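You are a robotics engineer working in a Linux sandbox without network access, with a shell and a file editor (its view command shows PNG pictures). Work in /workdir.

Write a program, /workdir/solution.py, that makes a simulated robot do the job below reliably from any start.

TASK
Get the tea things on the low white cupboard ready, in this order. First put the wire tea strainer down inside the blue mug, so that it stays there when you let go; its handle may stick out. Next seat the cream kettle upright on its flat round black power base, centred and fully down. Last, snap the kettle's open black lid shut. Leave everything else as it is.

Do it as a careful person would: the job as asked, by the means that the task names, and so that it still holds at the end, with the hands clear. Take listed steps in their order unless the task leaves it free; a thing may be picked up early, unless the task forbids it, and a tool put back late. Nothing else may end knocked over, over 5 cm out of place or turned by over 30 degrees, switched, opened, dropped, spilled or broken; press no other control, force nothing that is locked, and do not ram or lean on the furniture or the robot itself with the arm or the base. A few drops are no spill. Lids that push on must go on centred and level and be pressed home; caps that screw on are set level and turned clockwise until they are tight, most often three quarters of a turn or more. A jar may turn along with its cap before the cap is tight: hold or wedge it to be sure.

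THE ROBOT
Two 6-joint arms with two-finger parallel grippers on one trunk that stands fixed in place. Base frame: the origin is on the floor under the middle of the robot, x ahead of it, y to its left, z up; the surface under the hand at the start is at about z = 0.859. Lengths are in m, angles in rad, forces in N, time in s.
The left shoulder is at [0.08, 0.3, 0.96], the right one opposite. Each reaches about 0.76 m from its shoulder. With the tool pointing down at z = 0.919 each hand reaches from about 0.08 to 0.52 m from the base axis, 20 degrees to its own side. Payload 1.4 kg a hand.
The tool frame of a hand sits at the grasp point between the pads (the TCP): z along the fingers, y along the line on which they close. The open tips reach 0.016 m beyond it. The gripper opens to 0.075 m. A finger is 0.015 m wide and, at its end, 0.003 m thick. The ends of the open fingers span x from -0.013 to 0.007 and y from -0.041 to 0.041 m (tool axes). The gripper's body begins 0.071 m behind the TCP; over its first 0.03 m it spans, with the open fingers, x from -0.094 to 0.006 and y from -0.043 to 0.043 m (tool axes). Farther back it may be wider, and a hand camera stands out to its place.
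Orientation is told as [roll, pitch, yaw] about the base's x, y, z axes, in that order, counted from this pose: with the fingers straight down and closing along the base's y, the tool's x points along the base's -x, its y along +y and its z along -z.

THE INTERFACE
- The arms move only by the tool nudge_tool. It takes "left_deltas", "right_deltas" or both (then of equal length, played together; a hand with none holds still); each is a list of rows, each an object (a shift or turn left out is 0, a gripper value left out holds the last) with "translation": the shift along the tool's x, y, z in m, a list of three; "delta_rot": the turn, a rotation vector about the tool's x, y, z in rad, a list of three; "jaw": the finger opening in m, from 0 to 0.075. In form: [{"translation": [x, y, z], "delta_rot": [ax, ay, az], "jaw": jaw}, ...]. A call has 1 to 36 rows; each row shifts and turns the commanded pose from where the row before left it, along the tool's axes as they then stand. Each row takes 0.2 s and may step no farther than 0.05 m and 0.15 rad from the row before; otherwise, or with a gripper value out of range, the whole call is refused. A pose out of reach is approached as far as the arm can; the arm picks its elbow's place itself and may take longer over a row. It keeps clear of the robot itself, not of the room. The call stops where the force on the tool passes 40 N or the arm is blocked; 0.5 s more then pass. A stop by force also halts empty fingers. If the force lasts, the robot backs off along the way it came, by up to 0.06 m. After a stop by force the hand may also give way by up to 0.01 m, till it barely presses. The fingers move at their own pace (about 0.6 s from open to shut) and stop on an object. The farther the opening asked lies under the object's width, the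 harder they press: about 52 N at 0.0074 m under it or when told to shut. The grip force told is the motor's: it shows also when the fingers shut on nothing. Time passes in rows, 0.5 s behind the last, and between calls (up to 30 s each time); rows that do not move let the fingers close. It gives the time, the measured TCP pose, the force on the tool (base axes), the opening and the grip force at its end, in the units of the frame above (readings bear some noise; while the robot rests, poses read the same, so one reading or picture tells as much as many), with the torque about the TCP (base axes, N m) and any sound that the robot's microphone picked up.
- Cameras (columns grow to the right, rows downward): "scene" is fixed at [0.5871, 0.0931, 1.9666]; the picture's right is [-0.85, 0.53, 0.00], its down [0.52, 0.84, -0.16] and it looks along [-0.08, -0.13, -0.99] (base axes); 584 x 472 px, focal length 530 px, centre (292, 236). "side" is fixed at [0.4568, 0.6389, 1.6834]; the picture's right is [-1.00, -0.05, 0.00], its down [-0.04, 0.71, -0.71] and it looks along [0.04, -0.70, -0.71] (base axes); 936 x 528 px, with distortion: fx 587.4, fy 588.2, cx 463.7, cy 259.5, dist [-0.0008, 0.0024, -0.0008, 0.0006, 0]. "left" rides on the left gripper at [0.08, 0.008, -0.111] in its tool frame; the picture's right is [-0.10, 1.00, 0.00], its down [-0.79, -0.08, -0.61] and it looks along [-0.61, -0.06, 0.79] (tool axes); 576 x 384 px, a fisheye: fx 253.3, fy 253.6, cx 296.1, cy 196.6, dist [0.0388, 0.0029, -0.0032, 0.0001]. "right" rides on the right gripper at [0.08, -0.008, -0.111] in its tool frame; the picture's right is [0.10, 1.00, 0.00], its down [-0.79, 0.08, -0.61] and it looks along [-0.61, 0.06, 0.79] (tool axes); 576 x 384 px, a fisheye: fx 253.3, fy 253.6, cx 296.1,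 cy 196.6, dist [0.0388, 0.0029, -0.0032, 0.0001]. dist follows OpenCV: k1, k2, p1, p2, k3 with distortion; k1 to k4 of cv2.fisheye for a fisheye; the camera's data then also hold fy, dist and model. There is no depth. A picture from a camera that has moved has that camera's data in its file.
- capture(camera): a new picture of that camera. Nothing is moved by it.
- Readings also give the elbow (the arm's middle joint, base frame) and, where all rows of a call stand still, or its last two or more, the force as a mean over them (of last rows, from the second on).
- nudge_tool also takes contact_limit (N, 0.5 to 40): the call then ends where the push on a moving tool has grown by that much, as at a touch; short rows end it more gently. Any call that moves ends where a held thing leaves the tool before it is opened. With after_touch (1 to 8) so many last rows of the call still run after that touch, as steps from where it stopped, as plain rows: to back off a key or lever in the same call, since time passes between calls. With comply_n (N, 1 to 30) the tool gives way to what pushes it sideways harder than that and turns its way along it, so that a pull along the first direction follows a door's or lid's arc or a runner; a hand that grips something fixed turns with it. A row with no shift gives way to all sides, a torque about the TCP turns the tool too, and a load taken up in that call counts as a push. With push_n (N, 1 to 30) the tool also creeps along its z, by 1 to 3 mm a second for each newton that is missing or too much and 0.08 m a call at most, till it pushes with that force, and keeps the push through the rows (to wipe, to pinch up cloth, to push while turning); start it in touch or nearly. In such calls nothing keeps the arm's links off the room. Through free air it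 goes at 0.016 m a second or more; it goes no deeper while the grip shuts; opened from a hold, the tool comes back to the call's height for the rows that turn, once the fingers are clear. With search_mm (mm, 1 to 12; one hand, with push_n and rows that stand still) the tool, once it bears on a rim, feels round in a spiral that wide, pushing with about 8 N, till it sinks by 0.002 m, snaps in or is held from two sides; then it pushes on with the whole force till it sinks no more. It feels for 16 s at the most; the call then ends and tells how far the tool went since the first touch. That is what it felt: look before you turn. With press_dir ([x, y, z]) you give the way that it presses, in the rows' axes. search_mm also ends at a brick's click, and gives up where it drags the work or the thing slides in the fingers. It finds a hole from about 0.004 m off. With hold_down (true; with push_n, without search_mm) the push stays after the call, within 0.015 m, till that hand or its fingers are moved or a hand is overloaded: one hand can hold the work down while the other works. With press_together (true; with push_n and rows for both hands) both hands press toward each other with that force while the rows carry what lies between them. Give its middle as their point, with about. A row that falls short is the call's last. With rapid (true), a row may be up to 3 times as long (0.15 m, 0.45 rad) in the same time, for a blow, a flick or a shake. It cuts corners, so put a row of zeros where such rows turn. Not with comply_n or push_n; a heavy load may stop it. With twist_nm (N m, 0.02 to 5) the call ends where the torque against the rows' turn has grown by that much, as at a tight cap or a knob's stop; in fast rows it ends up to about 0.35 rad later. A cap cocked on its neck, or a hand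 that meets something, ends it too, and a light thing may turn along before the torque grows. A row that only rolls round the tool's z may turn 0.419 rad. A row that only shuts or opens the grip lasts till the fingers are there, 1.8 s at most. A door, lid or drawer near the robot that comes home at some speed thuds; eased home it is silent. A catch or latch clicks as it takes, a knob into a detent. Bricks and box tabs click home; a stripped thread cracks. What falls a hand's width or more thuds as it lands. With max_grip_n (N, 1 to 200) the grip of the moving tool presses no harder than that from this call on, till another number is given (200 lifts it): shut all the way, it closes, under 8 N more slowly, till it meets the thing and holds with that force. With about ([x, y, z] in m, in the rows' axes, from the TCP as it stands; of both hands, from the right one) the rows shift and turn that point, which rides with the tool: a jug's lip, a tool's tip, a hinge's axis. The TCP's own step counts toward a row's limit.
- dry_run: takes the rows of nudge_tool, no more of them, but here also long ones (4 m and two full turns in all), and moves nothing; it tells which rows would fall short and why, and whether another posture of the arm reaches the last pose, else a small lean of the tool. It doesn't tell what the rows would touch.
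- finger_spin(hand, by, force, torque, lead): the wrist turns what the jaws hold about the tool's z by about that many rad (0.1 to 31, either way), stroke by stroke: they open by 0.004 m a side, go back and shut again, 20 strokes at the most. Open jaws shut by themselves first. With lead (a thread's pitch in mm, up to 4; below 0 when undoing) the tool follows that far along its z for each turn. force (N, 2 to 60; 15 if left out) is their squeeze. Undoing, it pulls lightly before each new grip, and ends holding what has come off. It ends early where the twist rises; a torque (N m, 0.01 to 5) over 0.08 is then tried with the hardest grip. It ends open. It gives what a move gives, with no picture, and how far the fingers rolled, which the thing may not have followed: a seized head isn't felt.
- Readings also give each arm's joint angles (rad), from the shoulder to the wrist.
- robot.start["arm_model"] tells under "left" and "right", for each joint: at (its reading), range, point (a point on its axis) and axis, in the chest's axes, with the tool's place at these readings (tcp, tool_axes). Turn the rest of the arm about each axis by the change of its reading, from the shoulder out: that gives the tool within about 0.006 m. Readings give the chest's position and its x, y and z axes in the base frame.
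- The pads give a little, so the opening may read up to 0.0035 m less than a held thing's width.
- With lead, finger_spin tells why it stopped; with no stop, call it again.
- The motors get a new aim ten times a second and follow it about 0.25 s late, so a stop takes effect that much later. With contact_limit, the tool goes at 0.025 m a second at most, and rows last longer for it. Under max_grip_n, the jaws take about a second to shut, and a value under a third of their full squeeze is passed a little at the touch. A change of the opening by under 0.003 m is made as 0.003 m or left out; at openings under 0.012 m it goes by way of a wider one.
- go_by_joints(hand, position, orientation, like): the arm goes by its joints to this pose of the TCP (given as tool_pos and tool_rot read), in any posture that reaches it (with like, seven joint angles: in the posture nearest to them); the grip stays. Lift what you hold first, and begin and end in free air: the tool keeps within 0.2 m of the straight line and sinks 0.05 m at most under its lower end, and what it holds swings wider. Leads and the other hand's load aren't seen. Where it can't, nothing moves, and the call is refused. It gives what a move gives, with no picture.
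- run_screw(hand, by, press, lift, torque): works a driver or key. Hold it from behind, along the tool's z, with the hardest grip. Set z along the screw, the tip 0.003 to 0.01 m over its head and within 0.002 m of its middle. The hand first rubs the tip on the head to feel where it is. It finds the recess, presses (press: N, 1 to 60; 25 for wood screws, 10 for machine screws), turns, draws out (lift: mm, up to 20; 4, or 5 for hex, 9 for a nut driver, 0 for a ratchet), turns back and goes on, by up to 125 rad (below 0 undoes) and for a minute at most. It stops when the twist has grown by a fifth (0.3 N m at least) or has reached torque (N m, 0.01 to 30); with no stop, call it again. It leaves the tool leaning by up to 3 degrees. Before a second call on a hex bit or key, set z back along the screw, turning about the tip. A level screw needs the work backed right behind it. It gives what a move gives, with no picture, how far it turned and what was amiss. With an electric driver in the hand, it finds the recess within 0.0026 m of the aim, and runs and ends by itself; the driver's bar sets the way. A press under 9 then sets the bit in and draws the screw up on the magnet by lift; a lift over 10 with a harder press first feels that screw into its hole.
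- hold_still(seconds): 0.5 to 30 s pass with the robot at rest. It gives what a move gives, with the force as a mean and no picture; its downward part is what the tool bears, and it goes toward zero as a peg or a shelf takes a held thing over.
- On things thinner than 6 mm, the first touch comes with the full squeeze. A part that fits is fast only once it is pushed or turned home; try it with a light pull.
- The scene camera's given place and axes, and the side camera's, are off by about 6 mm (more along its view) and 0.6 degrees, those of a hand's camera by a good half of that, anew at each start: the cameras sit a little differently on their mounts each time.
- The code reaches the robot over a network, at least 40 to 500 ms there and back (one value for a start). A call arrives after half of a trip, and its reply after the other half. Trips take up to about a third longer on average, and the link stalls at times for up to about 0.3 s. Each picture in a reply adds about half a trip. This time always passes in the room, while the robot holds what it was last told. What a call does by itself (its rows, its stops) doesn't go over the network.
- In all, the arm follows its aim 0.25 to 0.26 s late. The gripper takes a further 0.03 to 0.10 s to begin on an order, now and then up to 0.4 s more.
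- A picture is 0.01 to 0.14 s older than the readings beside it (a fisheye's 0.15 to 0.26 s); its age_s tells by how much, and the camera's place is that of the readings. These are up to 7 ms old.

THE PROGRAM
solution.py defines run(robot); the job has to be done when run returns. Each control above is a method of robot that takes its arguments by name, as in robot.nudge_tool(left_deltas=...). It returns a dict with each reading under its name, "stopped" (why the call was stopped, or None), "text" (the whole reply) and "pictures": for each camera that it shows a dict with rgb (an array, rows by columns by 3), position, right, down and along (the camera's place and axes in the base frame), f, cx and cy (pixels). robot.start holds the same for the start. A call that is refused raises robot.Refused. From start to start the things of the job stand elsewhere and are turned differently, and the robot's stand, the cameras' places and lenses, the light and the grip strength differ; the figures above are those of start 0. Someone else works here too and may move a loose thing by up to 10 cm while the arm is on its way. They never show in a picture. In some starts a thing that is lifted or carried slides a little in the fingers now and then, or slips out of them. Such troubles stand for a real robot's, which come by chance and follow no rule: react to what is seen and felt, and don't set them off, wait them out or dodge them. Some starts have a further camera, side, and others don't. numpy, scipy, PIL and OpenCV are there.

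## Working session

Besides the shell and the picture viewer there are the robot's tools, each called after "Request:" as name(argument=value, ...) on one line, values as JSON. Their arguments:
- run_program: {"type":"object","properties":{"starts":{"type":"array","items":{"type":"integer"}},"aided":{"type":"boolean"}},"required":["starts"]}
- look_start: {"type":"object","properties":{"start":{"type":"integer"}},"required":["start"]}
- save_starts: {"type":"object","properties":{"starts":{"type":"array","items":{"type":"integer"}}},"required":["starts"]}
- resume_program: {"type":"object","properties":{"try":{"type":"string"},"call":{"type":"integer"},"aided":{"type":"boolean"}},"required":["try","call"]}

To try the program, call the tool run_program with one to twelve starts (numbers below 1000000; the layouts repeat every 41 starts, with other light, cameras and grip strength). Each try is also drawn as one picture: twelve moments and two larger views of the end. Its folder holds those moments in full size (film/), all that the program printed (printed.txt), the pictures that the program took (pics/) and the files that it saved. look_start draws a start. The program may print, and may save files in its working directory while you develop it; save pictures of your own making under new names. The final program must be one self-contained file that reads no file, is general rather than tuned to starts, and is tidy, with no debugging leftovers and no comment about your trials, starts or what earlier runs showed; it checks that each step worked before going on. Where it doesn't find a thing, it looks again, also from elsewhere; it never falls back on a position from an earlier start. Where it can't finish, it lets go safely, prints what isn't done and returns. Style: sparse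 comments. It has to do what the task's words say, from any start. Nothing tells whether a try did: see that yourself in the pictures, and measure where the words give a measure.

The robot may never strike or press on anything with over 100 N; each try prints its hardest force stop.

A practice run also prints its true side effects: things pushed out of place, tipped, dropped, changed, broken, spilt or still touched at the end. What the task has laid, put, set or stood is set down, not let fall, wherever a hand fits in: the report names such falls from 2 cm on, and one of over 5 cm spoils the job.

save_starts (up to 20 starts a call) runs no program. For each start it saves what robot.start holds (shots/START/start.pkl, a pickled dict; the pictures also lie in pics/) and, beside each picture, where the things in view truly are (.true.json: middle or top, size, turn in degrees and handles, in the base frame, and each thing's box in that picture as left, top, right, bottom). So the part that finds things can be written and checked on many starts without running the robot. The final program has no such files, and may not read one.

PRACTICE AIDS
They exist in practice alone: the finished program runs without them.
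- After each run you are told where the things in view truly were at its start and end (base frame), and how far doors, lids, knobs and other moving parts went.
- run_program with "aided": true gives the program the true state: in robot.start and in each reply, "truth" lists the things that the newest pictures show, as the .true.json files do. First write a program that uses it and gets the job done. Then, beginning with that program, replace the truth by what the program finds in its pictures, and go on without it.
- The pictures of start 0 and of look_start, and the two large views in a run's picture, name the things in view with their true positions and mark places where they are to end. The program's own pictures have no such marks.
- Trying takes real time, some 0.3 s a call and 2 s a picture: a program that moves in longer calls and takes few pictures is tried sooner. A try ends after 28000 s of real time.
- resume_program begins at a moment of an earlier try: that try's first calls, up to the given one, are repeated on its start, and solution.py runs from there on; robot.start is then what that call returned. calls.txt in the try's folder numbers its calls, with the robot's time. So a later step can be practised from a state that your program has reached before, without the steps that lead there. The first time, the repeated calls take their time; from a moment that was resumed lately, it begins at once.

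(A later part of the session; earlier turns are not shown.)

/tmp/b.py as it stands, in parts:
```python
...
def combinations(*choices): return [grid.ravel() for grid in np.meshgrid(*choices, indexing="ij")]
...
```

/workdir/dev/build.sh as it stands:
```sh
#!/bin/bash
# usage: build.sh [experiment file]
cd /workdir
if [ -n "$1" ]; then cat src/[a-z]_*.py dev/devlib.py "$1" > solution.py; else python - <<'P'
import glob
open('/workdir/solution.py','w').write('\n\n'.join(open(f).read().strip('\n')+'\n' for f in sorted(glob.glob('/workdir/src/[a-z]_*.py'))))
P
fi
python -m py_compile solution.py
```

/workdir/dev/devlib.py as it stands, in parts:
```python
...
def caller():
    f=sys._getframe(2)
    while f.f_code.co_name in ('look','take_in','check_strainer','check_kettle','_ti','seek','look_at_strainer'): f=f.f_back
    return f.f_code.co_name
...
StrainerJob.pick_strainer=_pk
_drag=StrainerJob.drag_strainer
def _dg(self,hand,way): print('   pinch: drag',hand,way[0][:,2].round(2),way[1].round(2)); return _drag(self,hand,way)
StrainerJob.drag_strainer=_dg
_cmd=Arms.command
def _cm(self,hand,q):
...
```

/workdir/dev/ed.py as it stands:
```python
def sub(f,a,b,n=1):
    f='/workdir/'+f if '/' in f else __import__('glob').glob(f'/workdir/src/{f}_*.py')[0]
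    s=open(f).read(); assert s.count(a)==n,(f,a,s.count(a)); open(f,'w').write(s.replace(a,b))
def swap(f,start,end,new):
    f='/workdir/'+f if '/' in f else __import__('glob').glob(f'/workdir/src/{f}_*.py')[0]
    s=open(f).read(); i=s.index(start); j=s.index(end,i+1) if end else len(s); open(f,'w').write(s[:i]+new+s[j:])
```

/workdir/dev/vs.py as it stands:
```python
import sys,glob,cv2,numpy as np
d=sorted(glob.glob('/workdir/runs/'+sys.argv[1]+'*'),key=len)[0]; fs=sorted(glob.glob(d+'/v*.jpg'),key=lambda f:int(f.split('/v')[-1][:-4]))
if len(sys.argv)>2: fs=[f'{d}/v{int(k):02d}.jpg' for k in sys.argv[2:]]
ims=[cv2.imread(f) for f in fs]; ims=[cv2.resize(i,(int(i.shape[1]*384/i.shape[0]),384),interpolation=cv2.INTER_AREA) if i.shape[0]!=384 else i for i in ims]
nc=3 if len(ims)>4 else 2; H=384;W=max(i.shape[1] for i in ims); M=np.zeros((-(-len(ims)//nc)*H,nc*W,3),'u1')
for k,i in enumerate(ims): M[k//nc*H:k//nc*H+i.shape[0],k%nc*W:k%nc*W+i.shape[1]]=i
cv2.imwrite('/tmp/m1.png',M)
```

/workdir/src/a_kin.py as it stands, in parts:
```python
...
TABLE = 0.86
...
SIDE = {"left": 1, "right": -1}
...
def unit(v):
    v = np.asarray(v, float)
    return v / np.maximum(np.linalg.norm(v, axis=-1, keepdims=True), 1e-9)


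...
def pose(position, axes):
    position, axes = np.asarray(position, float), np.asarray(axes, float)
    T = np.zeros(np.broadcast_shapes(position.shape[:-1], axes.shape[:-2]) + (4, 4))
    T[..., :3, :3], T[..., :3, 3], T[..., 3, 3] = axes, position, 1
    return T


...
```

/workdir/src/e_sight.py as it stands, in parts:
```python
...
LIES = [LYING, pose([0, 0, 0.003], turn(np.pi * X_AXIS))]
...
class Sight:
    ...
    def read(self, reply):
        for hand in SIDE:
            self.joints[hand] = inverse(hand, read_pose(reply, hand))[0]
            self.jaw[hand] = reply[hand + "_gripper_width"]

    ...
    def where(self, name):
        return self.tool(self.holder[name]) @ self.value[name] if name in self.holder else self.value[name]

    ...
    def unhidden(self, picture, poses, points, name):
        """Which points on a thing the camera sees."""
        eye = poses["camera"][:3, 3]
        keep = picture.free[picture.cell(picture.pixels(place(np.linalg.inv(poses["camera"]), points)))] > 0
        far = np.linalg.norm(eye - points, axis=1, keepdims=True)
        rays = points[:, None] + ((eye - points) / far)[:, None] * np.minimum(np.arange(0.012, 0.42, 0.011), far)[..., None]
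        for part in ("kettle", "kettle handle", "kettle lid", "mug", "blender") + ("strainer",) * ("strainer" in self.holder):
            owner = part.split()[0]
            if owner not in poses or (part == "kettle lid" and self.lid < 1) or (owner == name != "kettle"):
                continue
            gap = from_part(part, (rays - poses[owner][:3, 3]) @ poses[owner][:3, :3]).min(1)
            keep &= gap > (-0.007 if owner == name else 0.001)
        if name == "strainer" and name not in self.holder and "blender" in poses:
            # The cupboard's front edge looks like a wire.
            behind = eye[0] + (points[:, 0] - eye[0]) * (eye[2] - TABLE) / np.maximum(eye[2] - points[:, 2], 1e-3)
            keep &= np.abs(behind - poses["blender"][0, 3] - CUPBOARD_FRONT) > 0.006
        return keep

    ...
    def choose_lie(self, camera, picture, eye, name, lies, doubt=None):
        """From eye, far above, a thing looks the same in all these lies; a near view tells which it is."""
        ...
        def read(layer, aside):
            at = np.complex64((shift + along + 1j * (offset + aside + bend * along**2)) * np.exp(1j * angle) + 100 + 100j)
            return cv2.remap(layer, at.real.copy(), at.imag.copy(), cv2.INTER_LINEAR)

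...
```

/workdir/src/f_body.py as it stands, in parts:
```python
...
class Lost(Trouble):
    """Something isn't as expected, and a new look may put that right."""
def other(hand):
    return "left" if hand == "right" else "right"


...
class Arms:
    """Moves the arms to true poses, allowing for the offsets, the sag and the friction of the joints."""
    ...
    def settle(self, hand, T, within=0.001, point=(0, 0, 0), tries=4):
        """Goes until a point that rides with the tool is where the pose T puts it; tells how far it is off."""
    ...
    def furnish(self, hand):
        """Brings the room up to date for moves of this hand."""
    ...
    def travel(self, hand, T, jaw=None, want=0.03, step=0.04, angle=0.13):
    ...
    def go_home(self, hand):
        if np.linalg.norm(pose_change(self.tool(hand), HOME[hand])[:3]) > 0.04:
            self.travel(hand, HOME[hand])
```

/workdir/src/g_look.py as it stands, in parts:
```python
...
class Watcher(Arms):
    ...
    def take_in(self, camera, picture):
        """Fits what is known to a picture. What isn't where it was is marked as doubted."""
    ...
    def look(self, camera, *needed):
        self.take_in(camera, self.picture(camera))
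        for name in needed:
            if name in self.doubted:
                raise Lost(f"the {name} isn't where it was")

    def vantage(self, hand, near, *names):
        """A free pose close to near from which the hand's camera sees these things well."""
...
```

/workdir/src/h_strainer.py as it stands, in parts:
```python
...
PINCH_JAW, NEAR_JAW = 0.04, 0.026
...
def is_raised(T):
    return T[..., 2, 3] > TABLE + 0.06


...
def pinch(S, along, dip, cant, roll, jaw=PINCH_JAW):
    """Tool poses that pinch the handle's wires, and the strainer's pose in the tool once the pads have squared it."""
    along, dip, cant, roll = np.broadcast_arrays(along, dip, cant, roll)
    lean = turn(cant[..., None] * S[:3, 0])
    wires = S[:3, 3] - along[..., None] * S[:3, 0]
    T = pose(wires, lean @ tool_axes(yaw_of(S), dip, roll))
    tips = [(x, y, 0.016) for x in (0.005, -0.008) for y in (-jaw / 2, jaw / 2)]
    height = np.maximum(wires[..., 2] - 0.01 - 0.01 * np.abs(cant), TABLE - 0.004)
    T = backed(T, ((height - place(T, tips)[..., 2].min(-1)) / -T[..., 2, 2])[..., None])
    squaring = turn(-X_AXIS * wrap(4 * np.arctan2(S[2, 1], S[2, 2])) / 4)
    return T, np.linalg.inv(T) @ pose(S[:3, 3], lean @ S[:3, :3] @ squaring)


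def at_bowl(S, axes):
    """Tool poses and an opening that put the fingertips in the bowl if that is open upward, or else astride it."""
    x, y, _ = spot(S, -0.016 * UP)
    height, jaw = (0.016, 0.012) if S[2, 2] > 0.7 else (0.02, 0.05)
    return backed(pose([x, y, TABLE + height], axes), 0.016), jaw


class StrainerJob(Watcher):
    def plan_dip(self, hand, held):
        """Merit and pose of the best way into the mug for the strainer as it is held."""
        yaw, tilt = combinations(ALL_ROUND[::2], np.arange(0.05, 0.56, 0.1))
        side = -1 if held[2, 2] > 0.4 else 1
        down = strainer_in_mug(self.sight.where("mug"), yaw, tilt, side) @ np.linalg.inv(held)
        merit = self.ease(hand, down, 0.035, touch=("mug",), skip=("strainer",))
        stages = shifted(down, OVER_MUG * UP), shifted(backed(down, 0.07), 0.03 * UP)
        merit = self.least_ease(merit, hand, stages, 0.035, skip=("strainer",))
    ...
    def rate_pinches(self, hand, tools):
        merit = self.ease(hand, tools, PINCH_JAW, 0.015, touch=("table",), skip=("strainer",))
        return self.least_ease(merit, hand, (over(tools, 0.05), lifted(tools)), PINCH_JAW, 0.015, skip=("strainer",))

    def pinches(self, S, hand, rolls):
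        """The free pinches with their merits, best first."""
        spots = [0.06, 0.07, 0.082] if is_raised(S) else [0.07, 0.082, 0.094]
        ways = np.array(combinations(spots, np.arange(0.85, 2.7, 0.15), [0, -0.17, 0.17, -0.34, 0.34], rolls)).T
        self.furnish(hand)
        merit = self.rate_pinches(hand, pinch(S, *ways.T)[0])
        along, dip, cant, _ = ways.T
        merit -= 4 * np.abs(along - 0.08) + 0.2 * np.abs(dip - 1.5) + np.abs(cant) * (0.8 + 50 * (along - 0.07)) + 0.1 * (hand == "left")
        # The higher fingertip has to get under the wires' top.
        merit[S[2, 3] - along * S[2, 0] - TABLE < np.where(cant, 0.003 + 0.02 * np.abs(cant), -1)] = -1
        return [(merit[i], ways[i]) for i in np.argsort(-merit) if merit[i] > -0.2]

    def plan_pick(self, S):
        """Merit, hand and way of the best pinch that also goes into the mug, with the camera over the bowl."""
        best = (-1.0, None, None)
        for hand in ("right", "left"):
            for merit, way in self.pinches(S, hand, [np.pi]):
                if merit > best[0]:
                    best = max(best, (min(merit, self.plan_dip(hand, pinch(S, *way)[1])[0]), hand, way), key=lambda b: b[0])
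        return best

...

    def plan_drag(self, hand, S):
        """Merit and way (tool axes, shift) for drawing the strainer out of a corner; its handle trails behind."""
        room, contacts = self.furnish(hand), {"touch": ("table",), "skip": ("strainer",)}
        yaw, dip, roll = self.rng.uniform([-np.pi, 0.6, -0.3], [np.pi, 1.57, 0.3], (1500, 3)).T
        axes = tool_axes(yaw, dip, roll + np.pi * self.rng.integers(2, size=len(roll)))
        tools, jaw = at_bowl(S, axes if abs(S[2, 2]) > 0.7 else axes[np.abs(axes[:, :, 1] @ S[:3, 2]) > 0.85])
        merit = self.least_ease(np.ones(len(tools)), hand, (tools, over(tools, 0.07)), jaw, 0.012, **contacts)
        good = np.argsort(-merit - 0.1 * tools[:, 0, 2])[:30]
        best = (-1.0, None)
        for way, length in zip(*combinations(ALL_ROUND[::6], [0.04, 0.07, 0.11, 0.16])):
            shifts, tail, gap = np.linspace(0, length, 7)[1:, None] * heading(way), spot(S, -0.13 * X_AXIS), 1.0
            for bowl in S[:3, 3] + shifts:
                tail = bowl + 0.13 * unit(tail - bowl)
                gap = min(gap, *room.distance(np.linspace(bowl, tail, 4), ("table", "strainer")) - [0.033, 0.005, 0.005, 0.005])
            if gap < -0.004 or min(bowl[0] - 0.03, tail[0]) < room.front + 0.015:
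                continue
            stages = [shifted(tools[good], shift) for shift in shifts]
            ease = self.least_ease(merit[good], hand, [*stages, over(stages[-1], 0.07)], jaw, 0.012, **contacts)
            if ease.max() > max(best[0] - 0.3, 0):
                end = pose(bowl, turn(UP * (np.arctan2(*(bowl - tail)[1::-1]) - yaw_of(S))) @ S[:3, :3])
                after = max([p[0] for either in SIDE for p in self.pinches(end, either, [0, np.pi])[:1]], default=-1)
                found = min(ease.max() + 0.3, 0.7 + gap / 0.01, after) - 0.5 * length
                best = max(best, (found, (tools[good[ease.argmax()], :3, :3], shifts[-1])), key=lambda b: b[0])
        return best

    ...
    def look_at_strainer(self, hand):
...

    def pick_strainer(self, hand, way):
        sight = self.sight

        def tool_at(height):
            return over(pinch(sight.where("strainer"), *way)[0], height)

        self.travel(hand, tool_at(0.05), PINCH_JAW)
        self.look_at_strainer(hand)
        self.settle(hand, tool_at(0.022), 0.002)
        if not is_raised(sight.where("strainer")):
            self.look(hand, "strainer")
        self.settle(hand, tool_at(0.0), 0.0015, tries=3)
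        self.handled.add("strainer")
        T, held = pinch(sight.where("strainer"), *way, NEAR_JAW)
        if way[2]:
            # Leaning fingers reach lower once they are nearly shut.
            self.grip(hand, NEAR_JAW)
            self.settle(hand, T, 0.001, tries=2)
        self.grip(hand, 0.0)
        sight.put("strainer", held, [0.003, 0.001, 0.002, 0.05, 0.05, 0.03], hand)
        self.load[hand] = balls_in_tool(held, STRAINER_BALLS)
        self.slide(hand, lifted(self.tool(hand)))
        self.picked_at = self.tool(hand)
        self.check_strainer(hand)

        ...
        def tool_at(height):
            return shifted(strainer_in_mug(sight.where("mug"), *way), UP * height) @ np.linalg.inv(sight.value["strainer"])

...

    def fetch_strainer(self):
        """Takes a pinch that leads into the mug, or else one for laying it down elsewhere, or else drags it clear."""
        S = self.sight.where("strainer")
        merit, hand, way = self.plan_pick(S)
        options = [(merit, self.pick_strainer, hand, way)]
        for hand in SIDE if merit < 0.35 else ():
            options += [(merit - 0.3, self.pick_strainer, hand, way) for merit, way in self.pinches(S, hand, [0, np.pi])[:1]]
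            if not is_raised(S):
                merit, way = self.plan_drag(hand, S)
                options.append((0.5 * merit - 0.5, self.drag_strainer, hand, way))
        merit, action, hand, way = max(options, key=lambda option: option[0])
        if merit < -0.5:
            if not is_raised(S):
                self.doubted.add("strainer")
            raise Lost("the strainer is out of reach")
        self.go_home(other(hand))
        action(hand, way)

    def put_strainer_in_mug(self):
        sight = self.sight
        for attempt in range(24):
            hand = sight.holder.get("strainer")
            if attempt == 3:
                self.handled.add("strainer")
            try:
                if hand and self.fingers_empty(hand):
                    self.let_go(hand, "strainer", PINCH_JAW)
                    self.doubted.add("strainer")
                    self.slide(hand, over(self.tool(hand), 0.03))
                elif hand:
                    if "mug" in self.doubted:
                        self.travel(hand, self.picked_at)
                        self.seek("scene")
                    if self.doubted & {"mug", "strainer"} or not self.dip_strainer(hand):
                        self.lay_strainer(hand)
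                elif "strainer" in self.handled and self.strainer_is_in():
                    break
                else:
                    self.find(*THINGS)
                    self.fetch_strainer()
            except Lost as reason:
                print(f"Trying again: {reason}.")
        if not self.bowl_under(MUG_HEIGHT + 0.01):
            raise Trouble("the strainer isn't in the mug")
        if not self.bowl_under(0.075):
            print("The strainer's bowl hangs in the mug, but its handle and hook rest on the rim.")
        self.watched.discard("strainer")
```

```bash
cd /workdir && export OMP_NUM_THREADS=1 && cat dev/ed.py && python - <<'P'
import sys; sys.path.insert(0,'dev')
from ed import *
swap('h','def at_bowl','class StrainerJob','''def hook_ways(rolls):
    """Pinches of the small hook opposite the handle, with the fingers' edge against the ring."""
    dip, cant, roll = combinations(np.arange(1.45, 2.4, 0.15), [0, -0.17, 0.17], rolls)
    return np.c_[-0.034 - np.where(roll, 0.011, 0.005) / np.sin(dip), dip, cant, roll]


''')
sub('h','''np.maximum(wires[..., 2] - 0.01 - 0.01 * np.abs(cant), TABLE - 0.004)''','''np.maximum(wires[..., 2] - 0.01 - 0.01 * np.abs(cant) - 0.004 * (along < 0), TABLE - 0.004)''')
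swap('h','    def pinches','    def plan_pick','''    def pinches(self, S, hand, rolls, by_hook=False):
        """The free pinches with their merits, best first."""
        spots = [0.06, 0.07, 0.082] if is_raised(S) else [0.07, 0.082, 0.094]
        ways = np.array(combinations(spots, np.arange(0.85, 2.7, 0.15), [0, -0.17, 0.17, -0.34, 0.34], rolls)).T
        if by_hook:
            ways = np.vstack([ways, hook_ways(rolls)])
        self.furnish(hand)
        merit = self.rate_pinches(hand, pinch(S, *ways.T)[0])
        along, dip, cant, _ = ways.T
        merit -= 4 * np.abs(along - 0.08) + 0.2 * np.abs(dip - 1.5) + 0.1 * (hand == "left")
        merit -= np.abs(cant) * (0.8 + 50 * np.maximum(along - 0.07, -0.01))
        # The higher fingertip has to get under the wires' top.
        merit[S[2, 3] - along * S[2, 0] - TABLE < np.where(cant, 0.003 + 0.02 * np.abs(cant), -1)] = -1
        return [(merit[i], ways[i]) for i in np.argsort(-merit) if merit[i] > np.where(along[i] > 0, -0.2, -0.5)]

''')
swap('h','    def plan_drag','    def pick_strainer','''    def check_lie(self, hand, near):
        """From far above, a strainer looks the same either way up; a near view tells."""
        sight, S = self.sight, self.sight.where("strainer")
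        self.travel(hand, self.vantage(hand, near, "strainer"))
        picture = self.picture(hand)
        if abs(S[2, 2]) > 0.9:
            sight.choose_lie(hand, picture, self.last["scene"].pose[:3, 3], "strainer", LIES[:2])
        self.take_in(hand, picture)
        if "strainer" in self.doubted or S[2, 2] * sight.where("strainer")[2, 2] < -0.5:
            raise Lost("the strainer doesn't lie as it seemed to")

''')
sub('h','''        self.travel(hand, tool_at(0.05), PINCH_JAW)
        self.look_at_strainer(hand)
        self.settle(hand, tool_at(0.022), 0.002)
        if not is_raised(sight.where("strainer")):
''','''        on_cupboard = not is_raised(sight.where("strainer"))
        if on_cupboard and "strainer" in self.handled:
            self.check_lie(hand, tool_at(0.05))
        self.travel(hand, tool_at(0.05), PINCH_JAW)
        self.look(hand, "strainer")
        self.settle(hand, tool_at(0.022), 0.002)
        if on_cupboard:
''')
swap('h','    def fetch_strainer','    def put_strainer_in_mug','''    def fetch_strainer(self):
        """Takes a pinch that leads into the mug, or else one for laying the strainer down elsewhere."""
        S = self.sight.where("strainer")
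        options = [self.plan_pick(S)]
        for hand in SIDE if options[0][0] < 0.35 else ():
            options += [(merit - 0.3, hand, way) for merit, way in self.pinches(S, hand, [0, np.pi], not is_raised(S))[:1]]
        merit, hand, way = max(options, key=lambda option: option[0])
        if way is None:
            if not is_raised(S):
                self.doubted.add("strainer")
            raise Lost("the strainer is out of reach")
        self.go_home(other(hand))
        self.pick_strainer(hand, way)

''')
sub('e','''        if name == "strainer" and name not in self.holder and "blender" in poses:
            # The cupboard's front edge looks like a wire.
''','''        if name == "strainer" and name not in self.holder and "blender" in poses:
            # The cupboard's front edge looks like a wire, and so does the ring of a lying strainer from its own level.
            S = poses[name]
            keep &= not picture.fisheye or S[2, 3] > TABLE + 0.042 or abs(unit(eye - S[:3, 3]) @ S[:3, 2]) > 0.33
''')
s=open('dev/devlib.py').read()
a=s.index('_drag=StrainerJob'); b=s.index('_cmd=Arms.command')
open('dev/devlib.py','w').write((s[:a]+s[b:]).replace("'look_at_strainer'","'check_'"))
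P
sed -n 1,60p src/h_strainer.py | grep -n "plan_pick" ; grep -n "least_ease" src/*.py; dev/build.sh dev/exp19.py; cat dev/sum.sh dev/brief.sh
```

```text
def sub(f,a,b,n=1):
    f='/workdir/'+f if '/' in f else __import__('glob').glob(f'/workdir/src/{f}_*.py')[0]
    s=open(f).read(); assert s.count(a)==n,(f,a,s.count(a)); open(f,'w').write(s.replace(a,b))
def swap(f,start,end,new):
    f='/workdir/'+f if '/' in f else __import__('glob').glob(f'/workdir/src/{f}_*.py')[0]
    s=open(f).read(); i=s.index(start); j=s.index(end,i+1) if end else len(s); open(f,'w').write(s[:i]+new+s[j:])
src/f_body.py:128:    def least_ease(self, merit, hand, stages, *limits, **contacts):
src/h_strainer.py:54:        merit = self.least_ease(merit, hand, stages, 0.035, skip=("strainer",))
src/h_strainer.py:61:        return self.least_ease(merit, hand, (over(tools, 0.05), lifted(tools)), PINCH_JAW, 0.015, skip=("strainer",))
#!/bin/bash
for d in /workdir/runs/$1*/; do echo "== $(basename $d)"; grep -v '^$' $d/printed.txt | grep -E 'Trying|Stopped|While|!!|TROUBLE|DONE|latch|pinch|DOUBT|^==|Error|Trace|note' | grep -v 'heard: click$' | cut -c1-${2:-120}; done
#!/bin/bash
for d in /workdir/runs/$1*/; do echo "== $(basename $d)"; grep -E 'note|Trying|TROUBLE|DONE|pinch|!!|hangs|Error|Stopped|While' $d/printed.txt | grep -v 'heard: click$' | sed 's/array(//g; s/  */ /g; s/Trying again: //; s/note //' | cut -c1-${2:-70} | head -${3:-24} | paste -sd'|'; done
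```

Request:
run_program(starts=[13,14,17,18,19], aided=true)

```text
start 13: the program ran to its end; ended at 396 s after 185 calls; force stops 0; side effects: none; picture: runs/055_start13/film.png
truly, at the start (base frame, m): tea strainer middle [0.469, -0.296, 0.884], turned -77.0 degrees; mug top [0.598, -0.23, 0.867], turned 94.0 degrees; kettle middle [0.568, -0.031, 0.958], turned 180.0 degrees; kettle base top [0.725, 0.082, 0.877], turned 161.0 degrees; kettle lid middle [0.546, -0.031, 1.116], turned to 82.0 degrees (shut 0.0, open 82.0); kettle switch middle [0.544, 0.066, 0.882], turned to 0.0 degrees (shut 0.0, open 14.0); blender speed dial middle [0.527, -0.39, 0.945], turned to 0.0 degrees (shut 0.0, open 120.0); left cupboard door middle [0.417, 0.104, 0.67], turned to 0.0 degrees (shut 0.0, open 108.0); right cupboard door middle [0.417, -0.344, 0.67], turned to 0.0 degrees (shut 0.0, open 108.0); blender middle [0.62, -0.39, 0.935], turned -90.0 degrees; blender drive middle [0.62, -0.39, 1.006], turned to 0.0 degrees (shut 0.0, open 180.0); kettle base middle [0.725, 0.082, 0.871], turned 161.0 degrees; blender jug middle [0.62, -0.415, 1.113], turned -90.0 degrees; mug middle [0.597, -0.212, 0.907], turned 94.0 degrees
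truly, at the end (base frame, m): tea strainer middle [0.613, -0.23, 0.953], turned -175.0 degrees; mug top [0.598, -0.231, 0.867], turned 94.0 degrees; kettle middle [0.568, -0.031, 0.958], turned 180.0 degrees; kettle base top [0.725, 0.082, 0.877], turned 161.0 degrees; kettle lid middle [0.546, -0.031, 1.116], turned to 82.0 degrees (shut 0.0, open 82.0); blender speed dial middle [0.527, -0.39, 0.945], turned to 0.0 degrees (shut 0.0, open 120.0); blender jug middle [0.62, -0.415, 1.113], turned -90.0 degrees; blender lid middle [0.62, -0.39, 1.222], turned -90.0 degrees; blender drive middle [0.62, -0.39, 1.006], turned to 0.0 degrees (shut 0.0, open 180.0); blender middle [0.62, -0.39, 0.935], turned -90.0 degrees; mug middle [0.597, -0.213, 0.907], turned 94.0 degrees
truly, parts that move: kettle lid turns from 0 (shut) to 82 (open) degrees: 82 at the start, 82 to 82 on the way, 82 at the end; kettle switch turns from 0 (shut) to 14 (open) degrees: 0 at the start, 0 to 0 on the way, 0 at the end; blender speed dial turns from 0 (shut) to 120 (open) degrees: 0 at the start, 0 to 0 on the way, 0 at the end; left cupboard door turns from 0 (shut) to 108 (open) degrees: 0 at the start, 0 to 0 on the way, 0 at the end; right cupboard door turns from 0 (shut) to 108 (open) degrees: 0 at the start, 0 to 0 on the way, 0 at the end; blender drive turns from 0 (shut) to 180 (open) degrees: 0 at the start, 0 to 0 on the way, 0 at the end
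                                                                                                                                                                                                                                                                                                                                                                                                                                                                                                                                                                                                                                                                                                                                                                                                                                                                                                                                                                                                                                                                                                                                                                                                                                                                                                                                                                                                                                                                                                                                                                                                                                                                                                                                                                                                                                                                                                                                                                                                                                                                                                                                                                                                                                                                                                                                                                                                                                                                                                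                                                                                                  .

start 14: the program ran to its end; ended at 635 s after 187 calls; force stops 0; side effects: none; picture: runs/055_start14/film.png
truly, at the start (base frame, m): tea strainer middle [0.44, -0.18, 0.884], turned -90.0 degrees; mug top [0.554, -0.15, 0.867], turned -105.0 degrees; kettle middle [0.517, 0.019, 0.958], turned 180.0 degrees; kettle base top [0.678, 0.134, 0.877], turned -55.0 degrees; kettle lid middle [0.495, 0.018, 1.116], turned to 82.0 degrees (shut 0.0, open 82.0); blender speed dial middle [0.477, -0.34, 0.945], turned to 0.0 degrees (shut 0.0, open 120.0); kettle switch middle [0.493, 0.115, 0.882], turned to 0.0 degrees (shut 0.0, open 14.0); right cupboard door middle [0.367, -0.294, 0.67], turned to 0.0 degrees (shut 0.0, open 108.0); left cupboard door middle [0.367, 0.154, 0.67], turned to 0.0 degrees (shut 0.0, open 108.0); blender middle [0.57, -0.34, 0.935], turned -90.0 degrees; mug middle [0.549, -0.167, 0.907], turned -105.0 degrees; blender drive middle [0.57, -0.34, 1.006], turned to 0.0 degrees (shut 0.0, open 180.0); kettle base middle [0.678, 0.134, 0.871], turned -55.0 degrees; blender jug middle [0.57, -0.365, 1.113], turned -90.0 degrees; blender lid middle [0.57, -0.34, 1.222], turned -90.0 degrees
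truly, at the end (base frame, m): tea strainer middle [0.509, -0.212, 0.926], turned -164.0 degrees; mug top [0.554, -0.15, 0.867], turned -104.0 degrees; kettle middle [0.517, 0.019, 0.958], turned 180.0 degrees; kettle base top [0.678, 0.134, 0.877], turned -55.0 degrees; kettle lid middle [0.495, 0.018, 1.116], turned to 82.0 degrees (shut 0.0, open 82.0); mug middle [0.55, -0.167, 0.907], turned -104.0 degrees; blender speed dial middle [0.477, -0.34, 0.945], turned to 0.0 degrees (shut 0.0, open 120.0); blender middle [0.57, -0.34, 0.935], turned -90.0 degrees; kettle switch middle [0.493, 0.115, 0.882], turned to 0.0 degrees (shut 0.0, open 14.0); blender drive middle [0.57, -0.34, 1.006], turned to 0.0 degrees (shut 0.0, open 180.0); right cupboard door middle [0.367, -0.294, 0.67], turned to 0.0 degrees (shut 0.0, open 108.0); blender jug middle [0.57, -0.365, 1.113], turned -90.0 degrees; blender cord middle [0.762, -0.24, 0.889]; left cupboard door middle [0.367, 0.154, 0.67], turned to 0.0 degrees (shut 0.0, open 108.0); kettle base middle [0.678, 0.134, 0.871], turned -55.0 degrees; blender lid middle [0.57, -0.34, 1.222], turned -90.0 degrees
truly, parts that move: kettle lid turns from 0 (shut) to 82 (open) degrees: 82 at the start, 82 to 82 on the way, 82 at the end; blender speed dial turns from 0 (shut) to 120 (open) degrees: 0 at the start, 0 to 0 on the way, 0 at the end; kettle switch turns from 0 (shut) to 14 (open) degrees: 0 at the start, 0 to 0 on the way, 0 at the end; right cupboard door turns from 0 (shut) to 108 (open) degrees: 0 at the start, 0 to 0 on the way, 0 at the end; left cupboard door turns from 0 (shut) to 108 (open) degrees: 0 at the start, 0 to 0 on the way, 0 at the end; blender drive turns from 0 (shut) to 180 (open) degrees: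 0 at the start, 0 to 0 on the way, 0 at the end
                                                                                                                                                                                                                                                                                                                                                                                                                                                                                                                                                                                                                                                                                                                                                                                                                                                                                                                                                                                                                                                                                                                                                                                                                                                                                                                                                                                                                                                                                                                                                                                                                                                                                                                                                                                                                                                                                                                                                                                                                                                                                                                                                                                                                                                                                                                                                                                                                                               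                                                                                                                                                   .

start 17: the program ran to its end; ended at 413 s after 149 calls; force stops 0; side effects: none; picture: runs/055_start17/film.png
truly, at the start (base frame, m): tea strainer middle [0.421, -0.186, 0.884], turned 80.0 degrees; mug top [0.606, -0.144, 0.867], turned -123.0 degrees; kettle middle [0.519, 0.02, 0.958], turned -180.0 degrees; kettle base top [0.615, 0.273, 0.877], turned -127.0 degrees; kettle lid middle [0.497, 0.019, 1.116], turned to 81.9 degrees (shut 0.0, open 82.0); blender speed dial middle [0.477, -0.34, 0.945], turned to 0.0 degrees (shut 0.0, open 120.0); kettle switch middle [0.495, 0.117, 0.882], turned to -0.0 degrees (shut 0.0, open 14.0); kettle base middle [0.615, 0.273, 0.871], turned -127.0 degrees; right cupboard door middle [0.367, -0.294, 0.67], turned to 0.0 degrees (shut 0.0, open 108.0); left cupboard door middle [0.367, 0.154, 0.67], turned to 0.0 degrees (shut 0.0, open 108.0); blender middle [0.57, -0.34, 0.935], turned -90.0 degrees; mug middle [0.596, -0.159, 0.907], turned -123.0 degrees; blender jug middle [0.57, -0.365, 1.113], turned -90.0 degrees; kettle base cord middle [0.767, 0.106, 0.889]; blender lid middle [0.57, -0.34, 1.222], turned -90.0 degrees
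truly, at the end (base frame, m): tea strainer middle [0.612, -0.165, 0.952], turned 95.0 degrees; mug top [0.611, -0.149, 0.867], turned -131.0 degrees; kettle middle [0.519, 0.02, 0.958], turned -180.0 degrees; kettle base top [0.615, 0.273, 0.877], turned -127.0 degrees; kettle lid middle [0.497, 0.019, 1.116], turned to 81.9 degrees (shut 0.0, open 82.0); blender speed dial middle [0.477, -0.34, 0.945], turned to 0.0 degrees (shut 0.0, open 120.0); blender jug middle [0.57, -0.365, 1.113], turned -90.0 degrees; blender lid middle [0.57, -0.34, 1.222], turned -90.0 degrees; blender middle [0.57, -0.34, 0.935], turned -90.0 degrees; kettle switch middle [0.495, 0.117, 0.882], turned to -0.0 degrees (shut 0.0, open 14.0); kettle base middle [0.615, 0.273, 0.871], turned -127.0 degrees
truly, parts that move: kettle lid turns from 0 (shut) to 82 (open) degrees: 81.9 at the start, 81.9 to 81.9 on the way, 81.9 at the end; blender speed dial turns from 0 (shut) to 120 (open) degrees: 0 at the start, 0 to 0 on the way, 0 at the end; kettle switch turns from 0 (shut) to 14 (open) degrees: -0 at the start, -0 to -0 on the way, -0 at the end; right cupboard door turns from 0 (shut) to 108 (open) degrees: 0 at the start, 0 to 0 on the way, 0 at the end; left cupboard door turns from 0 (shut) to 108 (open) degrees: 0 at the start, 0 to 0 on the way, 0 at the end
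                                                                                                                                                                                                                                                                                                                                                                                                                                                                                                                                                                                                                                                                                                                                                                                                                                                                                                                                                                                                                                                                                                                                                                                                                                                                                                                                                                                                                                                                                                                                                                                                                                                                                                                                                                                                                                                                                                                                                                                                                                                                                                                                                                                                                                                                                                                                                                                                                                                                                                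                                                                                                  .

start 18: the program ran to its end; ended at 388 s after 110 calls; force stops 0; side effects: none; picture: runs/055_start18/film.png
truly, at the start (base frame, m): tea strainer middle [0.44, -0.18, 0.884], turned -90.0 degrees; mug top [0.579, -0.184, 0.867], turned 48.0 degrees; kettle middle [0.527, 0.043, 0.958], turned 11.0 degrees; kettle base top [0.672, 0.129, 0.877], turned -83.0 degrees; kettle lid middle [0.548, 0.048, 1.116], turned to 81.9 degrees (shut 0.0, open 82.0); blender speed dial middle [0.477, -0.34, 0.945], turned to 0.0 degrees (shut 0.0, open 120.0); right cupboard door middle [0.367, -0.294, 0.67], turned to 0.0 degrees (shut 0.0, open 108.0); left cupboard door middle [0.367, 0.154, 0.67], turned to 0.0 degrees (shut 0.0, open 108.0); blender middle [0.57, -0.34, 0.935], turned -90.0 degrees; mug middle [0.591, -0.171, 0.907], turned 48.0 degrees; kettle base middle [0.672, 0.129, 0.871], turned -83.0 degrees; blender jug middle [0.57, -0.365, 1.113], turned -90.0 degrees; kettle switch middle [0.569, -0.047, 0.882], turned to -0.0 degrees (shut 0.0, open 14.0); blender lid middle [0.57, -0.34, 1.222], turned -90.0 degrees
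truly, at the end (base frame, m): tea strainer middle [0.689, -0.063, 0.884], turned 91.0 degrees; mug top [0.579, -0.185, 0.867], turned 47.0 degrees; kettle middle [0.527, 0.043, 0.958], turned 11.0 degrees; kettle base top [0.672, 0.129, 0.877], turned -83.0 degrees; kettle lid middle [0.548, 0.048, 1.116], turned to 81.9 degrees (shut 0.0, open 82.0); blender speed dial middle [0.477, -0.34, 0.945], turned to 0.0 degrees (shut 0.0, open 120.0); blender jug middle [0.57, -0.365, 1.113], turned -90.0 degrees; blender lid middle [0.57, -0.34, 1.222], turned -90.0 degrees; blender middle [0.57, -0.34, 0.935], turned -90.0 degrees; mug middle [0.591, -0.171, 0.907], turned 47.0 degrees
truly, parts that move: kettle lid turns from 0 (shut) to 82 (open) degrees: 81.9 at the start, 81.9 to 81.9 on the way, 81.9 at the end; blender speed dial turns from 0 (shut) to 120 (open) degrees: 0 at the start, 0 to 0 on the way, 0 at the end; right cupboard door turns from 0 (shut) to 108 (open) degrees: 0 at the start, 0 to 0 on the way, 0 at the end; left cupboard door turns from 0 (shut) to 108 (open) degrees: 0 at the start, 0 to 0 on the way, 0 at the end; kettle switch turns from 0 (shut) to 14 (open) degrees: -0 at the start, -0 to -0 on the way, 0 at the end
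                                                                                                                                                                                                                                                                                                                                                                                                                                                                                                                                                                                                                                                                                                                                                                                                                                                                                                                                                                                                                                                                                                                                                                                                                                                                                                                                                                                                                                                                                                                                                                                                                                                                                                                                                                                                                                                                                                                                                                                                                                                                                                                                                                                                                                                                                                                                                                                                                                                                                                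                                                                                                  .

start 19: the program ran to its end; ended at 225 s after 110 calls; force stops 0; side effects: none; picture: runs/055_start19/film.png
truly, at the start (base frame, m): tea strainer middle [0.364, -0.14, 0.884], turned -99.0 degrees; mug top [0.508, -0.085, 0.867], turned -131.0 degrees; kettle middle [0.469, 0.07, 0.958], turned -180.0 degrees; kettle base top [0.584, 0.302, 0.877], turned -40.0 degrees; kettle lid middle [0.447, 0.069, 1.116], turned to 81.9 degrees (shut 0.0, open 82.0); blender speed dial middle [0.427, -0.29, 0.945], turned to 0.0 degrees (shut 0.0, open 120.0); kettle switch middle [0.445, 0.167, 0.882], turned to -0.0 degrees (shut 0.0, open 14.0); kettle base middle [0.584, 0.302, 0.871], turned -40.0 degrees; blender middle [0.52, -0.29, 0.935], turned -90.0 degrees; right cupboard door middle [0.317, -0.244, 0.67], turned to 0.0 degrees (shut 0.0, open 108.0); blender drive middle [0.52, -0.29, 1.006], turned to 0.0 degrees (shut 0.0, open 180.0); left cupboard door middle [0.317, 0.204, 0.67], turned to 0.0 degrees (shut 0.0, open 108.0); mug middle [0.496, -0.099, 0.907], turned -131.0 degrees; blender jug middle [0.52, -0.315, 1.113], turned -90.0 degrees; kettle base cord middle [0.72, 0.238, 0.91]; blender lid middle [0.52, -0.29, 1.222], turned -90.0 degrees
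truly, at the end (base frame, m): tea strainer middle [0.524, -0.081, 0.947], turned -164.0 degrees; mug top [0.505, -0.088, 0.867], turned -127.0 degrees; kettle middle [0.469, 0.07, 0.958], turned -180.0 degrees; kettle base top [0.584, 0.302, 0.877], turned -40.0 degrees; kettle lid middle [0.447, 0.069, 1.116], turned to 81.9 degrees (shut 0.0, open 82.0); blender jug middle [0.52, -0.315, 1.113], turned -90.0 degrees; blender speed dial middle [0.427, -0.29, 0.945], turned to 0.0 degrees (shut 0.0, open 120.0); blender lid middle [0.52, -0.29, 1.222], turned -90.0 degrees; blender drive middle [0.52, -0.29, 1.006], turned to 0.0 degrees (shut 0.0, open 180.0); blender middle [0.52, -0.29, 0.935], turned -90.0 degrees; kettle switch middle [0.445, 0.167, 0.882], turned to 0.0 degrees (shut 0.0, open 14.0); kettle base middle [0.584, 0.302, 0.871], turned -40.0 degrees; mug middle [0.494, -0.102, 0.907], turned -127.0 degrees
truly, parts that move: kettle lid turns from 0 (shut) to 82 (open) degrees: 81.9 at the start, 81.9 to 81.9 on the way, 81.9 at the end; blender speed dial turns from 0 (shut) to 120 (open) degrees: 0 at the start, 0 to 0 on the way, 0 at the end; kettle switch turns from 0 (shut) to 14 (open) degrees: -0 at the start, -0 to -0 on the way, 0 at the end; right cupboard door turns from 0 (shut) to 108 (open) degrees: 0 at the start, 0 to 0 on the way, 0 at the end; blender drive turns from 0 (shut) to 180 (open) degrees: 0 at the start, 0 to 0 on the way, 0 at the end; left cupboard door turns from 0 (shut) to 108 (open) degrees: 0 at the start, 0 to 0 on the way, 0 at the end
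                                                                                                                                                                                                                                                                                                                                                                                                                                                                                                                                                                                                                                                                                                                                                                                                                                                                                                                                                                                                                                                                                                                                                                                                                                                                                                                                                                                                                                                                                                                                                                                                                                                                                                                                                                                                                                                                                                                                                                                                                                                                                                                                                                                                                                                                                                                                                                                                                                                                                                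                                                                                                  .
```

```bash
cd /workdir && dev/brief.sh 055 75 34; grep -a -n -m40 -E "^[0-9]+ t|pinch|Trying" runs/055_start14/printed.txt | cut -c1-110 | sed -n 8,40p
```

```text
== 055_start13
 pinch right [0.08 1.45 0. 3.14]| !! stopped in row 5 (right hand): the held thing left the tool; the comman|the strainer isn't in the fingers.| TRUE judged False [-0.132 -0.058 0.024] -78.0 3| pinch right [0.08 1.45 0. 3.14]|staged drop.| match 0.64 yaw 177 tilt 29 [1.0, 0.8]| TRUE judged False [ 0.046 -0.004 0.096] 175.0 14| pinch right [0.07 2.5 0. 3.14]| TRUE judged False [-0.108 -0.033 0.024] 103.0 3| pinch right [ 0.07 1.75 -0.34 3.14]| !! heard: thud | stopped in row 11 (right hand): the held thing left the t|the right hand was stopped: stopped in row 11 (right hand): the held thing | TRUE judged False [-0.021 0.086 0.024] -168.0 3| pinch right [-0.05 1.75 -0.17 3.14]| TRUE judged False [-0.124 -0.124 0.024] 89.0 3| pinch right [ 0.07 1. -0.17 3.14]| TRUE judged True [0.015 0.001 0.093] -175.0 78|DONE
== 055_start14
 pinch right [0.08 1.75 0. 3.14]|the strainer isn't where it was.| pinch right [0.08 1.45 0. 3.14]| !! heard: thud|staged drop.| TRUE judged False [-0.045 -0.062 0.066] -164.0 50| pinch right [-0.05 1.75 0. 3.14]|the strainer doesn't lie as it seemed to.| TRUE judged False [-0.045 -0.062 0.066] -164.0 50| pinch right [-0.05 1.75 0. 3.14]|the strainer doesn't lie as it seemed to.| TRUE judged False [-0.045 -0.062 0.066] -164.0 50| pinch right [-0.05 1.75 0. 3.14]|the strainer doesn't lie as it seemed to.| TRUE judged False [-0.045 -0.062 0.066] -164.0 50| pinch right [-0.05 1.75 0. 3.14]|the strainer doesn't lie as it seemed to.| TRUE judged False [-0.045 -0.062 0.066] -164.0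 50| pinch right [-0.05 1.75 0. 3.14]|the strainer doesn't lie as it seemed to.| TRUE judged False [-0.045 -0.062 0.066] -164.0 50| pinch right [-0.05 1.75 0. 3.14]|the strainer doesn't lie as it seemed to.| TRUE judged False [-0.045 -0.062 0.066] -164.0 50| pinch right [-0.05 1.75 0. 3.14]|the strainer isn't where it was.| TRUE judged False [-0.045 -0.062 0.066] -164.0 50| pinch right [-0.05 1.75 0. 3.14]|the strainer doesn't lie as it seemed to.| TRUE judged False [-0.045 -0.062 0.066] -164.0 50| pinch right [-0.05 1.75 0. 3.14]|the strainer doesn't lie as it seemed to.| TRUE judged False [-0.045 -0.062 0.066] -164.0 50| pinch right [-0.05 1.75 0. 3.14]
== 055_start17
 pinch right [0.08 1.6 0. 3.14]| !! stopped in row 5 (right hand): the held thing left the tool; the comman|the strainer isn't in the fingers.| TRUE judged False [-0.193 -0.052 0.024] 80.0 3| pinch right [0.07 1.6 0. 3.14]| !! heard: thud|staged drop.| TRUE judged False [-0.014 0.077 0.024] -140.0 77| pinch right [-0.05 2.05 -0.17 3.14]|the strainer doesn't lie as it seemed to.| TRUE judged False [-0.014 0.077 0.024] -140.0 77| pinch right [-0.05 2.05 -0.17 3.14]| TRUE judged False [-0.173 -0.184 0.024] 99.0 77| pinch right [0.08 1.15 0. 3.14]| match 0.45 yaw 96 tilt 19 [0.95, 0.11]| match 0.77 yaw 90 tilt 64 [0.95, 0.11]| TRUE judged True [ 0.001 -0.016 0.092] 95.0 77|DONE
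== 055_start18
 pinch right [0.08 1.75 0. 3.14]| !! heard: thud|staged drop.| TRUE judged False [-0.01 0.094 0.024] -140.0 3| pinch right [-0.05 1.9 0.17 3.14]|the strainer isn't in the fingers.| TRUE judged False [0.11 0.122 0.024] 91.0 3|the strainer is out of reach.| TRUE judged False [0.11 0.122 0.024] 91.0 3|the strainer is out of reach.| TRUE judged False [0.11 0.122 0.024] 91.0 3|the strainer is out of reach.| TRUE judged False [0.11 0.122 0.024] 91.0 3|the strainer is out of reach.| TRUE judged False [0.11 0.122 0.024] 91.0 3|the strainer is out of reach.| TRUE judged False [0.11 0.122 0.024] 91.0 3|the strainer is out of reach.| TRUE judged False [0.11 0.122 0.024] 91.0 3|the strainer is out of reach.| TRUE judged False [0.11 0.122 0.024] 91.0 3|the strainer is out of reach.| TRUE judged False [0.11 0.122 0.024] 91.0 3|the strainer is out of reach.| TRUE judged False [0.11 0.122 0.024] 91.0 3|the strainer is out of reach.| TRUE judged False [0.11 0.122 0.024] 91.0 3|the strainer is out of reach.| TRUE judged False [0.11 0.122 0.024] 91.0 3|the strainer is out of reach.| TRUE judged False [0.11 0.122 0.024] 91.0 3|the strainer is out of reach.| TRUE judged False [0.11 0.122 0.024] 91.0 3|the strainer is out of reach.
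== 055_start19
 pinch right [0.08 1.75 0. 3.14]| !! heard: thud|staged drop.| TRUE judged False [-0.029 0.045 0.024] -155.0 3| pinch right [-0.05 2.05 0. 3.14]|the strainer doesn't lie as it seemed to.| TRUE judged False [-0.029 0.045 0.024] -155.0 3| pinch right [-0.05 1.9 0. 3.14]|no free way for the right hand.| TRUE judged False [-0.107 -0.013 0.024] -104.0 3| pinch right [0.08 1.9 0. 3.14]|the strainer doesn't lie as it seemed to.| TRUE judged False [-0.107 -0.013 0.024] -104.0 3| pinch right [0.08 1.9 0. 3.14]| TRUE judged True [0.019 0.007 0.087] -164.0 71|DONE
8:   pinch right [0.08 1.45 0.   3.14]
9:10 t51 r pick_strainer ba92/4
10:11 t54 r pick_strainer ba88/2
11:12 t61 r pick_strainer ba94/3 st95/6 j16.8 in[82 -1  3]
12:13 t70 r dip_strainer st83/6 j16.8 in[82 -1  3]
13:14 t75 r dip_strainer ke38/2 st96/6 j16.8 in[83 -1  1]
15:Trying again: staged drop.
16:15 t86 s strainer_is_in  DOUBT strainer
18:16 t86 s find  DOUBT strainer
19:17 t86 s find  DOUBT strainer
20:18 t86 s find  DOUBT strainer
21:19 t86 s find  DOUBT strainer
22:20 t117 r find  DOUBT strainer
23:21 t117 r find  DOUBT strainer
24:22 t137 l find  DOUBT strainer
25:23 t137 l find  DOUBT strainer
26:24 t154 s find  DOUBT strainer
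27:25 t154 s find st56/9
28:   pinch right [-0.05  1.75  0.    3.14]
29:26 t172 r check_lie  DOUBT strainer
30:Trying again: the strainer doesn't lie as it seemed to.
31:27 t178 s strainer_is_in  DOUBT strainer
33:28 t178 s find  DOUBT strainer
34:29 t178 s find st58/9
35:   pinch right [-0.05  1.75  0.    3.14]
36:30 t196 r check_lie  DOUBT strainer
37:Trying again: the strainer doesn't lie as it seemed to.
38:31 t203 s strainer_is_in  DOUBT strainer
40:32 t203 s find  DOUBT strainer
41:33 t203 s find st57/9
42:   pinch right [-0.05  1.75  0.    3.14]
43:34 t222 r check_lie  DOUBT strainer
44:Trying again: the strainer doesn't lie as it seemed to.
```

```bash
cd /workdir && export OMP_NUM_THREADS=1 && grep -a -E "^[0-9]+ t|pinch|Trying|!!" runs/055_start18/printed.txt | cut -c1-110 | sed -n 8,22p; grep -a -E "^[0-9]+ t|pinch|Trying|!!" runs/055_start19/printed.txt | cut -c1-110 | sed -n 8,36p; python dev/vs.py 055_start18 12 13 14 15 16 17 && cp /tmp/m1.png /tmp/a1.png;  python dev/vs.py 055_start14 25 26 && cp /tmp/m1.png /tmp/a2.png
```

```text
Trying again: staged drop.
10 t74 s strainer_is_in  DOUBT strainer
11 t74 s find  DOUBT strainer
12 t74 s find 
   pinch right [-0.05  1.9   0.17  3.14]
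13 t96 r check_lie ba97/3
14 t104 r pick_strainer ba96/4
15 t108 r pick_strainer ba72/4
Trying again: the strainer isn't in the fingers.
16 t126 s strainer_is_in  DOUBT strainer
17 t126 s find  DOUBT strainer
18 t126 s find 
Trying again: the strainer is out of reach.
19 t126 s strainer_is_in  DOUBT strainer
20 t126 s find  DOUBT strainer
Trying again: staged drop.
10 t64 s strainer_is_in  DOUBT strainer
11 t64 s find  DOUBT strainer
12 t64 s find 
   pinch right [-0.05  2.05  0.    3.14]
13 t84 r check_lie 
Trying again: the strainer doesn't lie as it seemed to.
14 t92 s strainer_is_in 
   pinch right [-0.05  1.9   0.    3.14]
15 t98 r check_lie ba100/2
16 t102 r pick_strainer ba100/2
17 t108 r pick_strainer ba100/1
18 t115 r pick_strainer ba100/1 st62/3 j16.6 in[-42  -1  26]
Trying again: no free way for the right hand.
19 t136 s strainer_is_in  DOUBT strainer
20 t136 s find  DOUBT strainer
21 t136 s find 
   pinch right [0.08 1.9  0.   3.14]
22 t155 r check_lie 
Trying again: the strainer doesn't lie as it seemed to.
23 t163 s strainer_is_in 
   pinch right [0.08 1.9  0.   3.14]
24 t171 r check_lie 
25 t175 r pick_strainer 
26 t178 r pick_strainer 
27 t184 r pick_strainer st84/8 j17.3 in[ 67   2 -33]
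28 t193 r dip_strainer st67/7 j17.3 in[ 68   2 -33]
29 t201 r dip_strainer st65/7 j17.0 in[ 67   3 -35]
30 t217 r dip_strainer 
```

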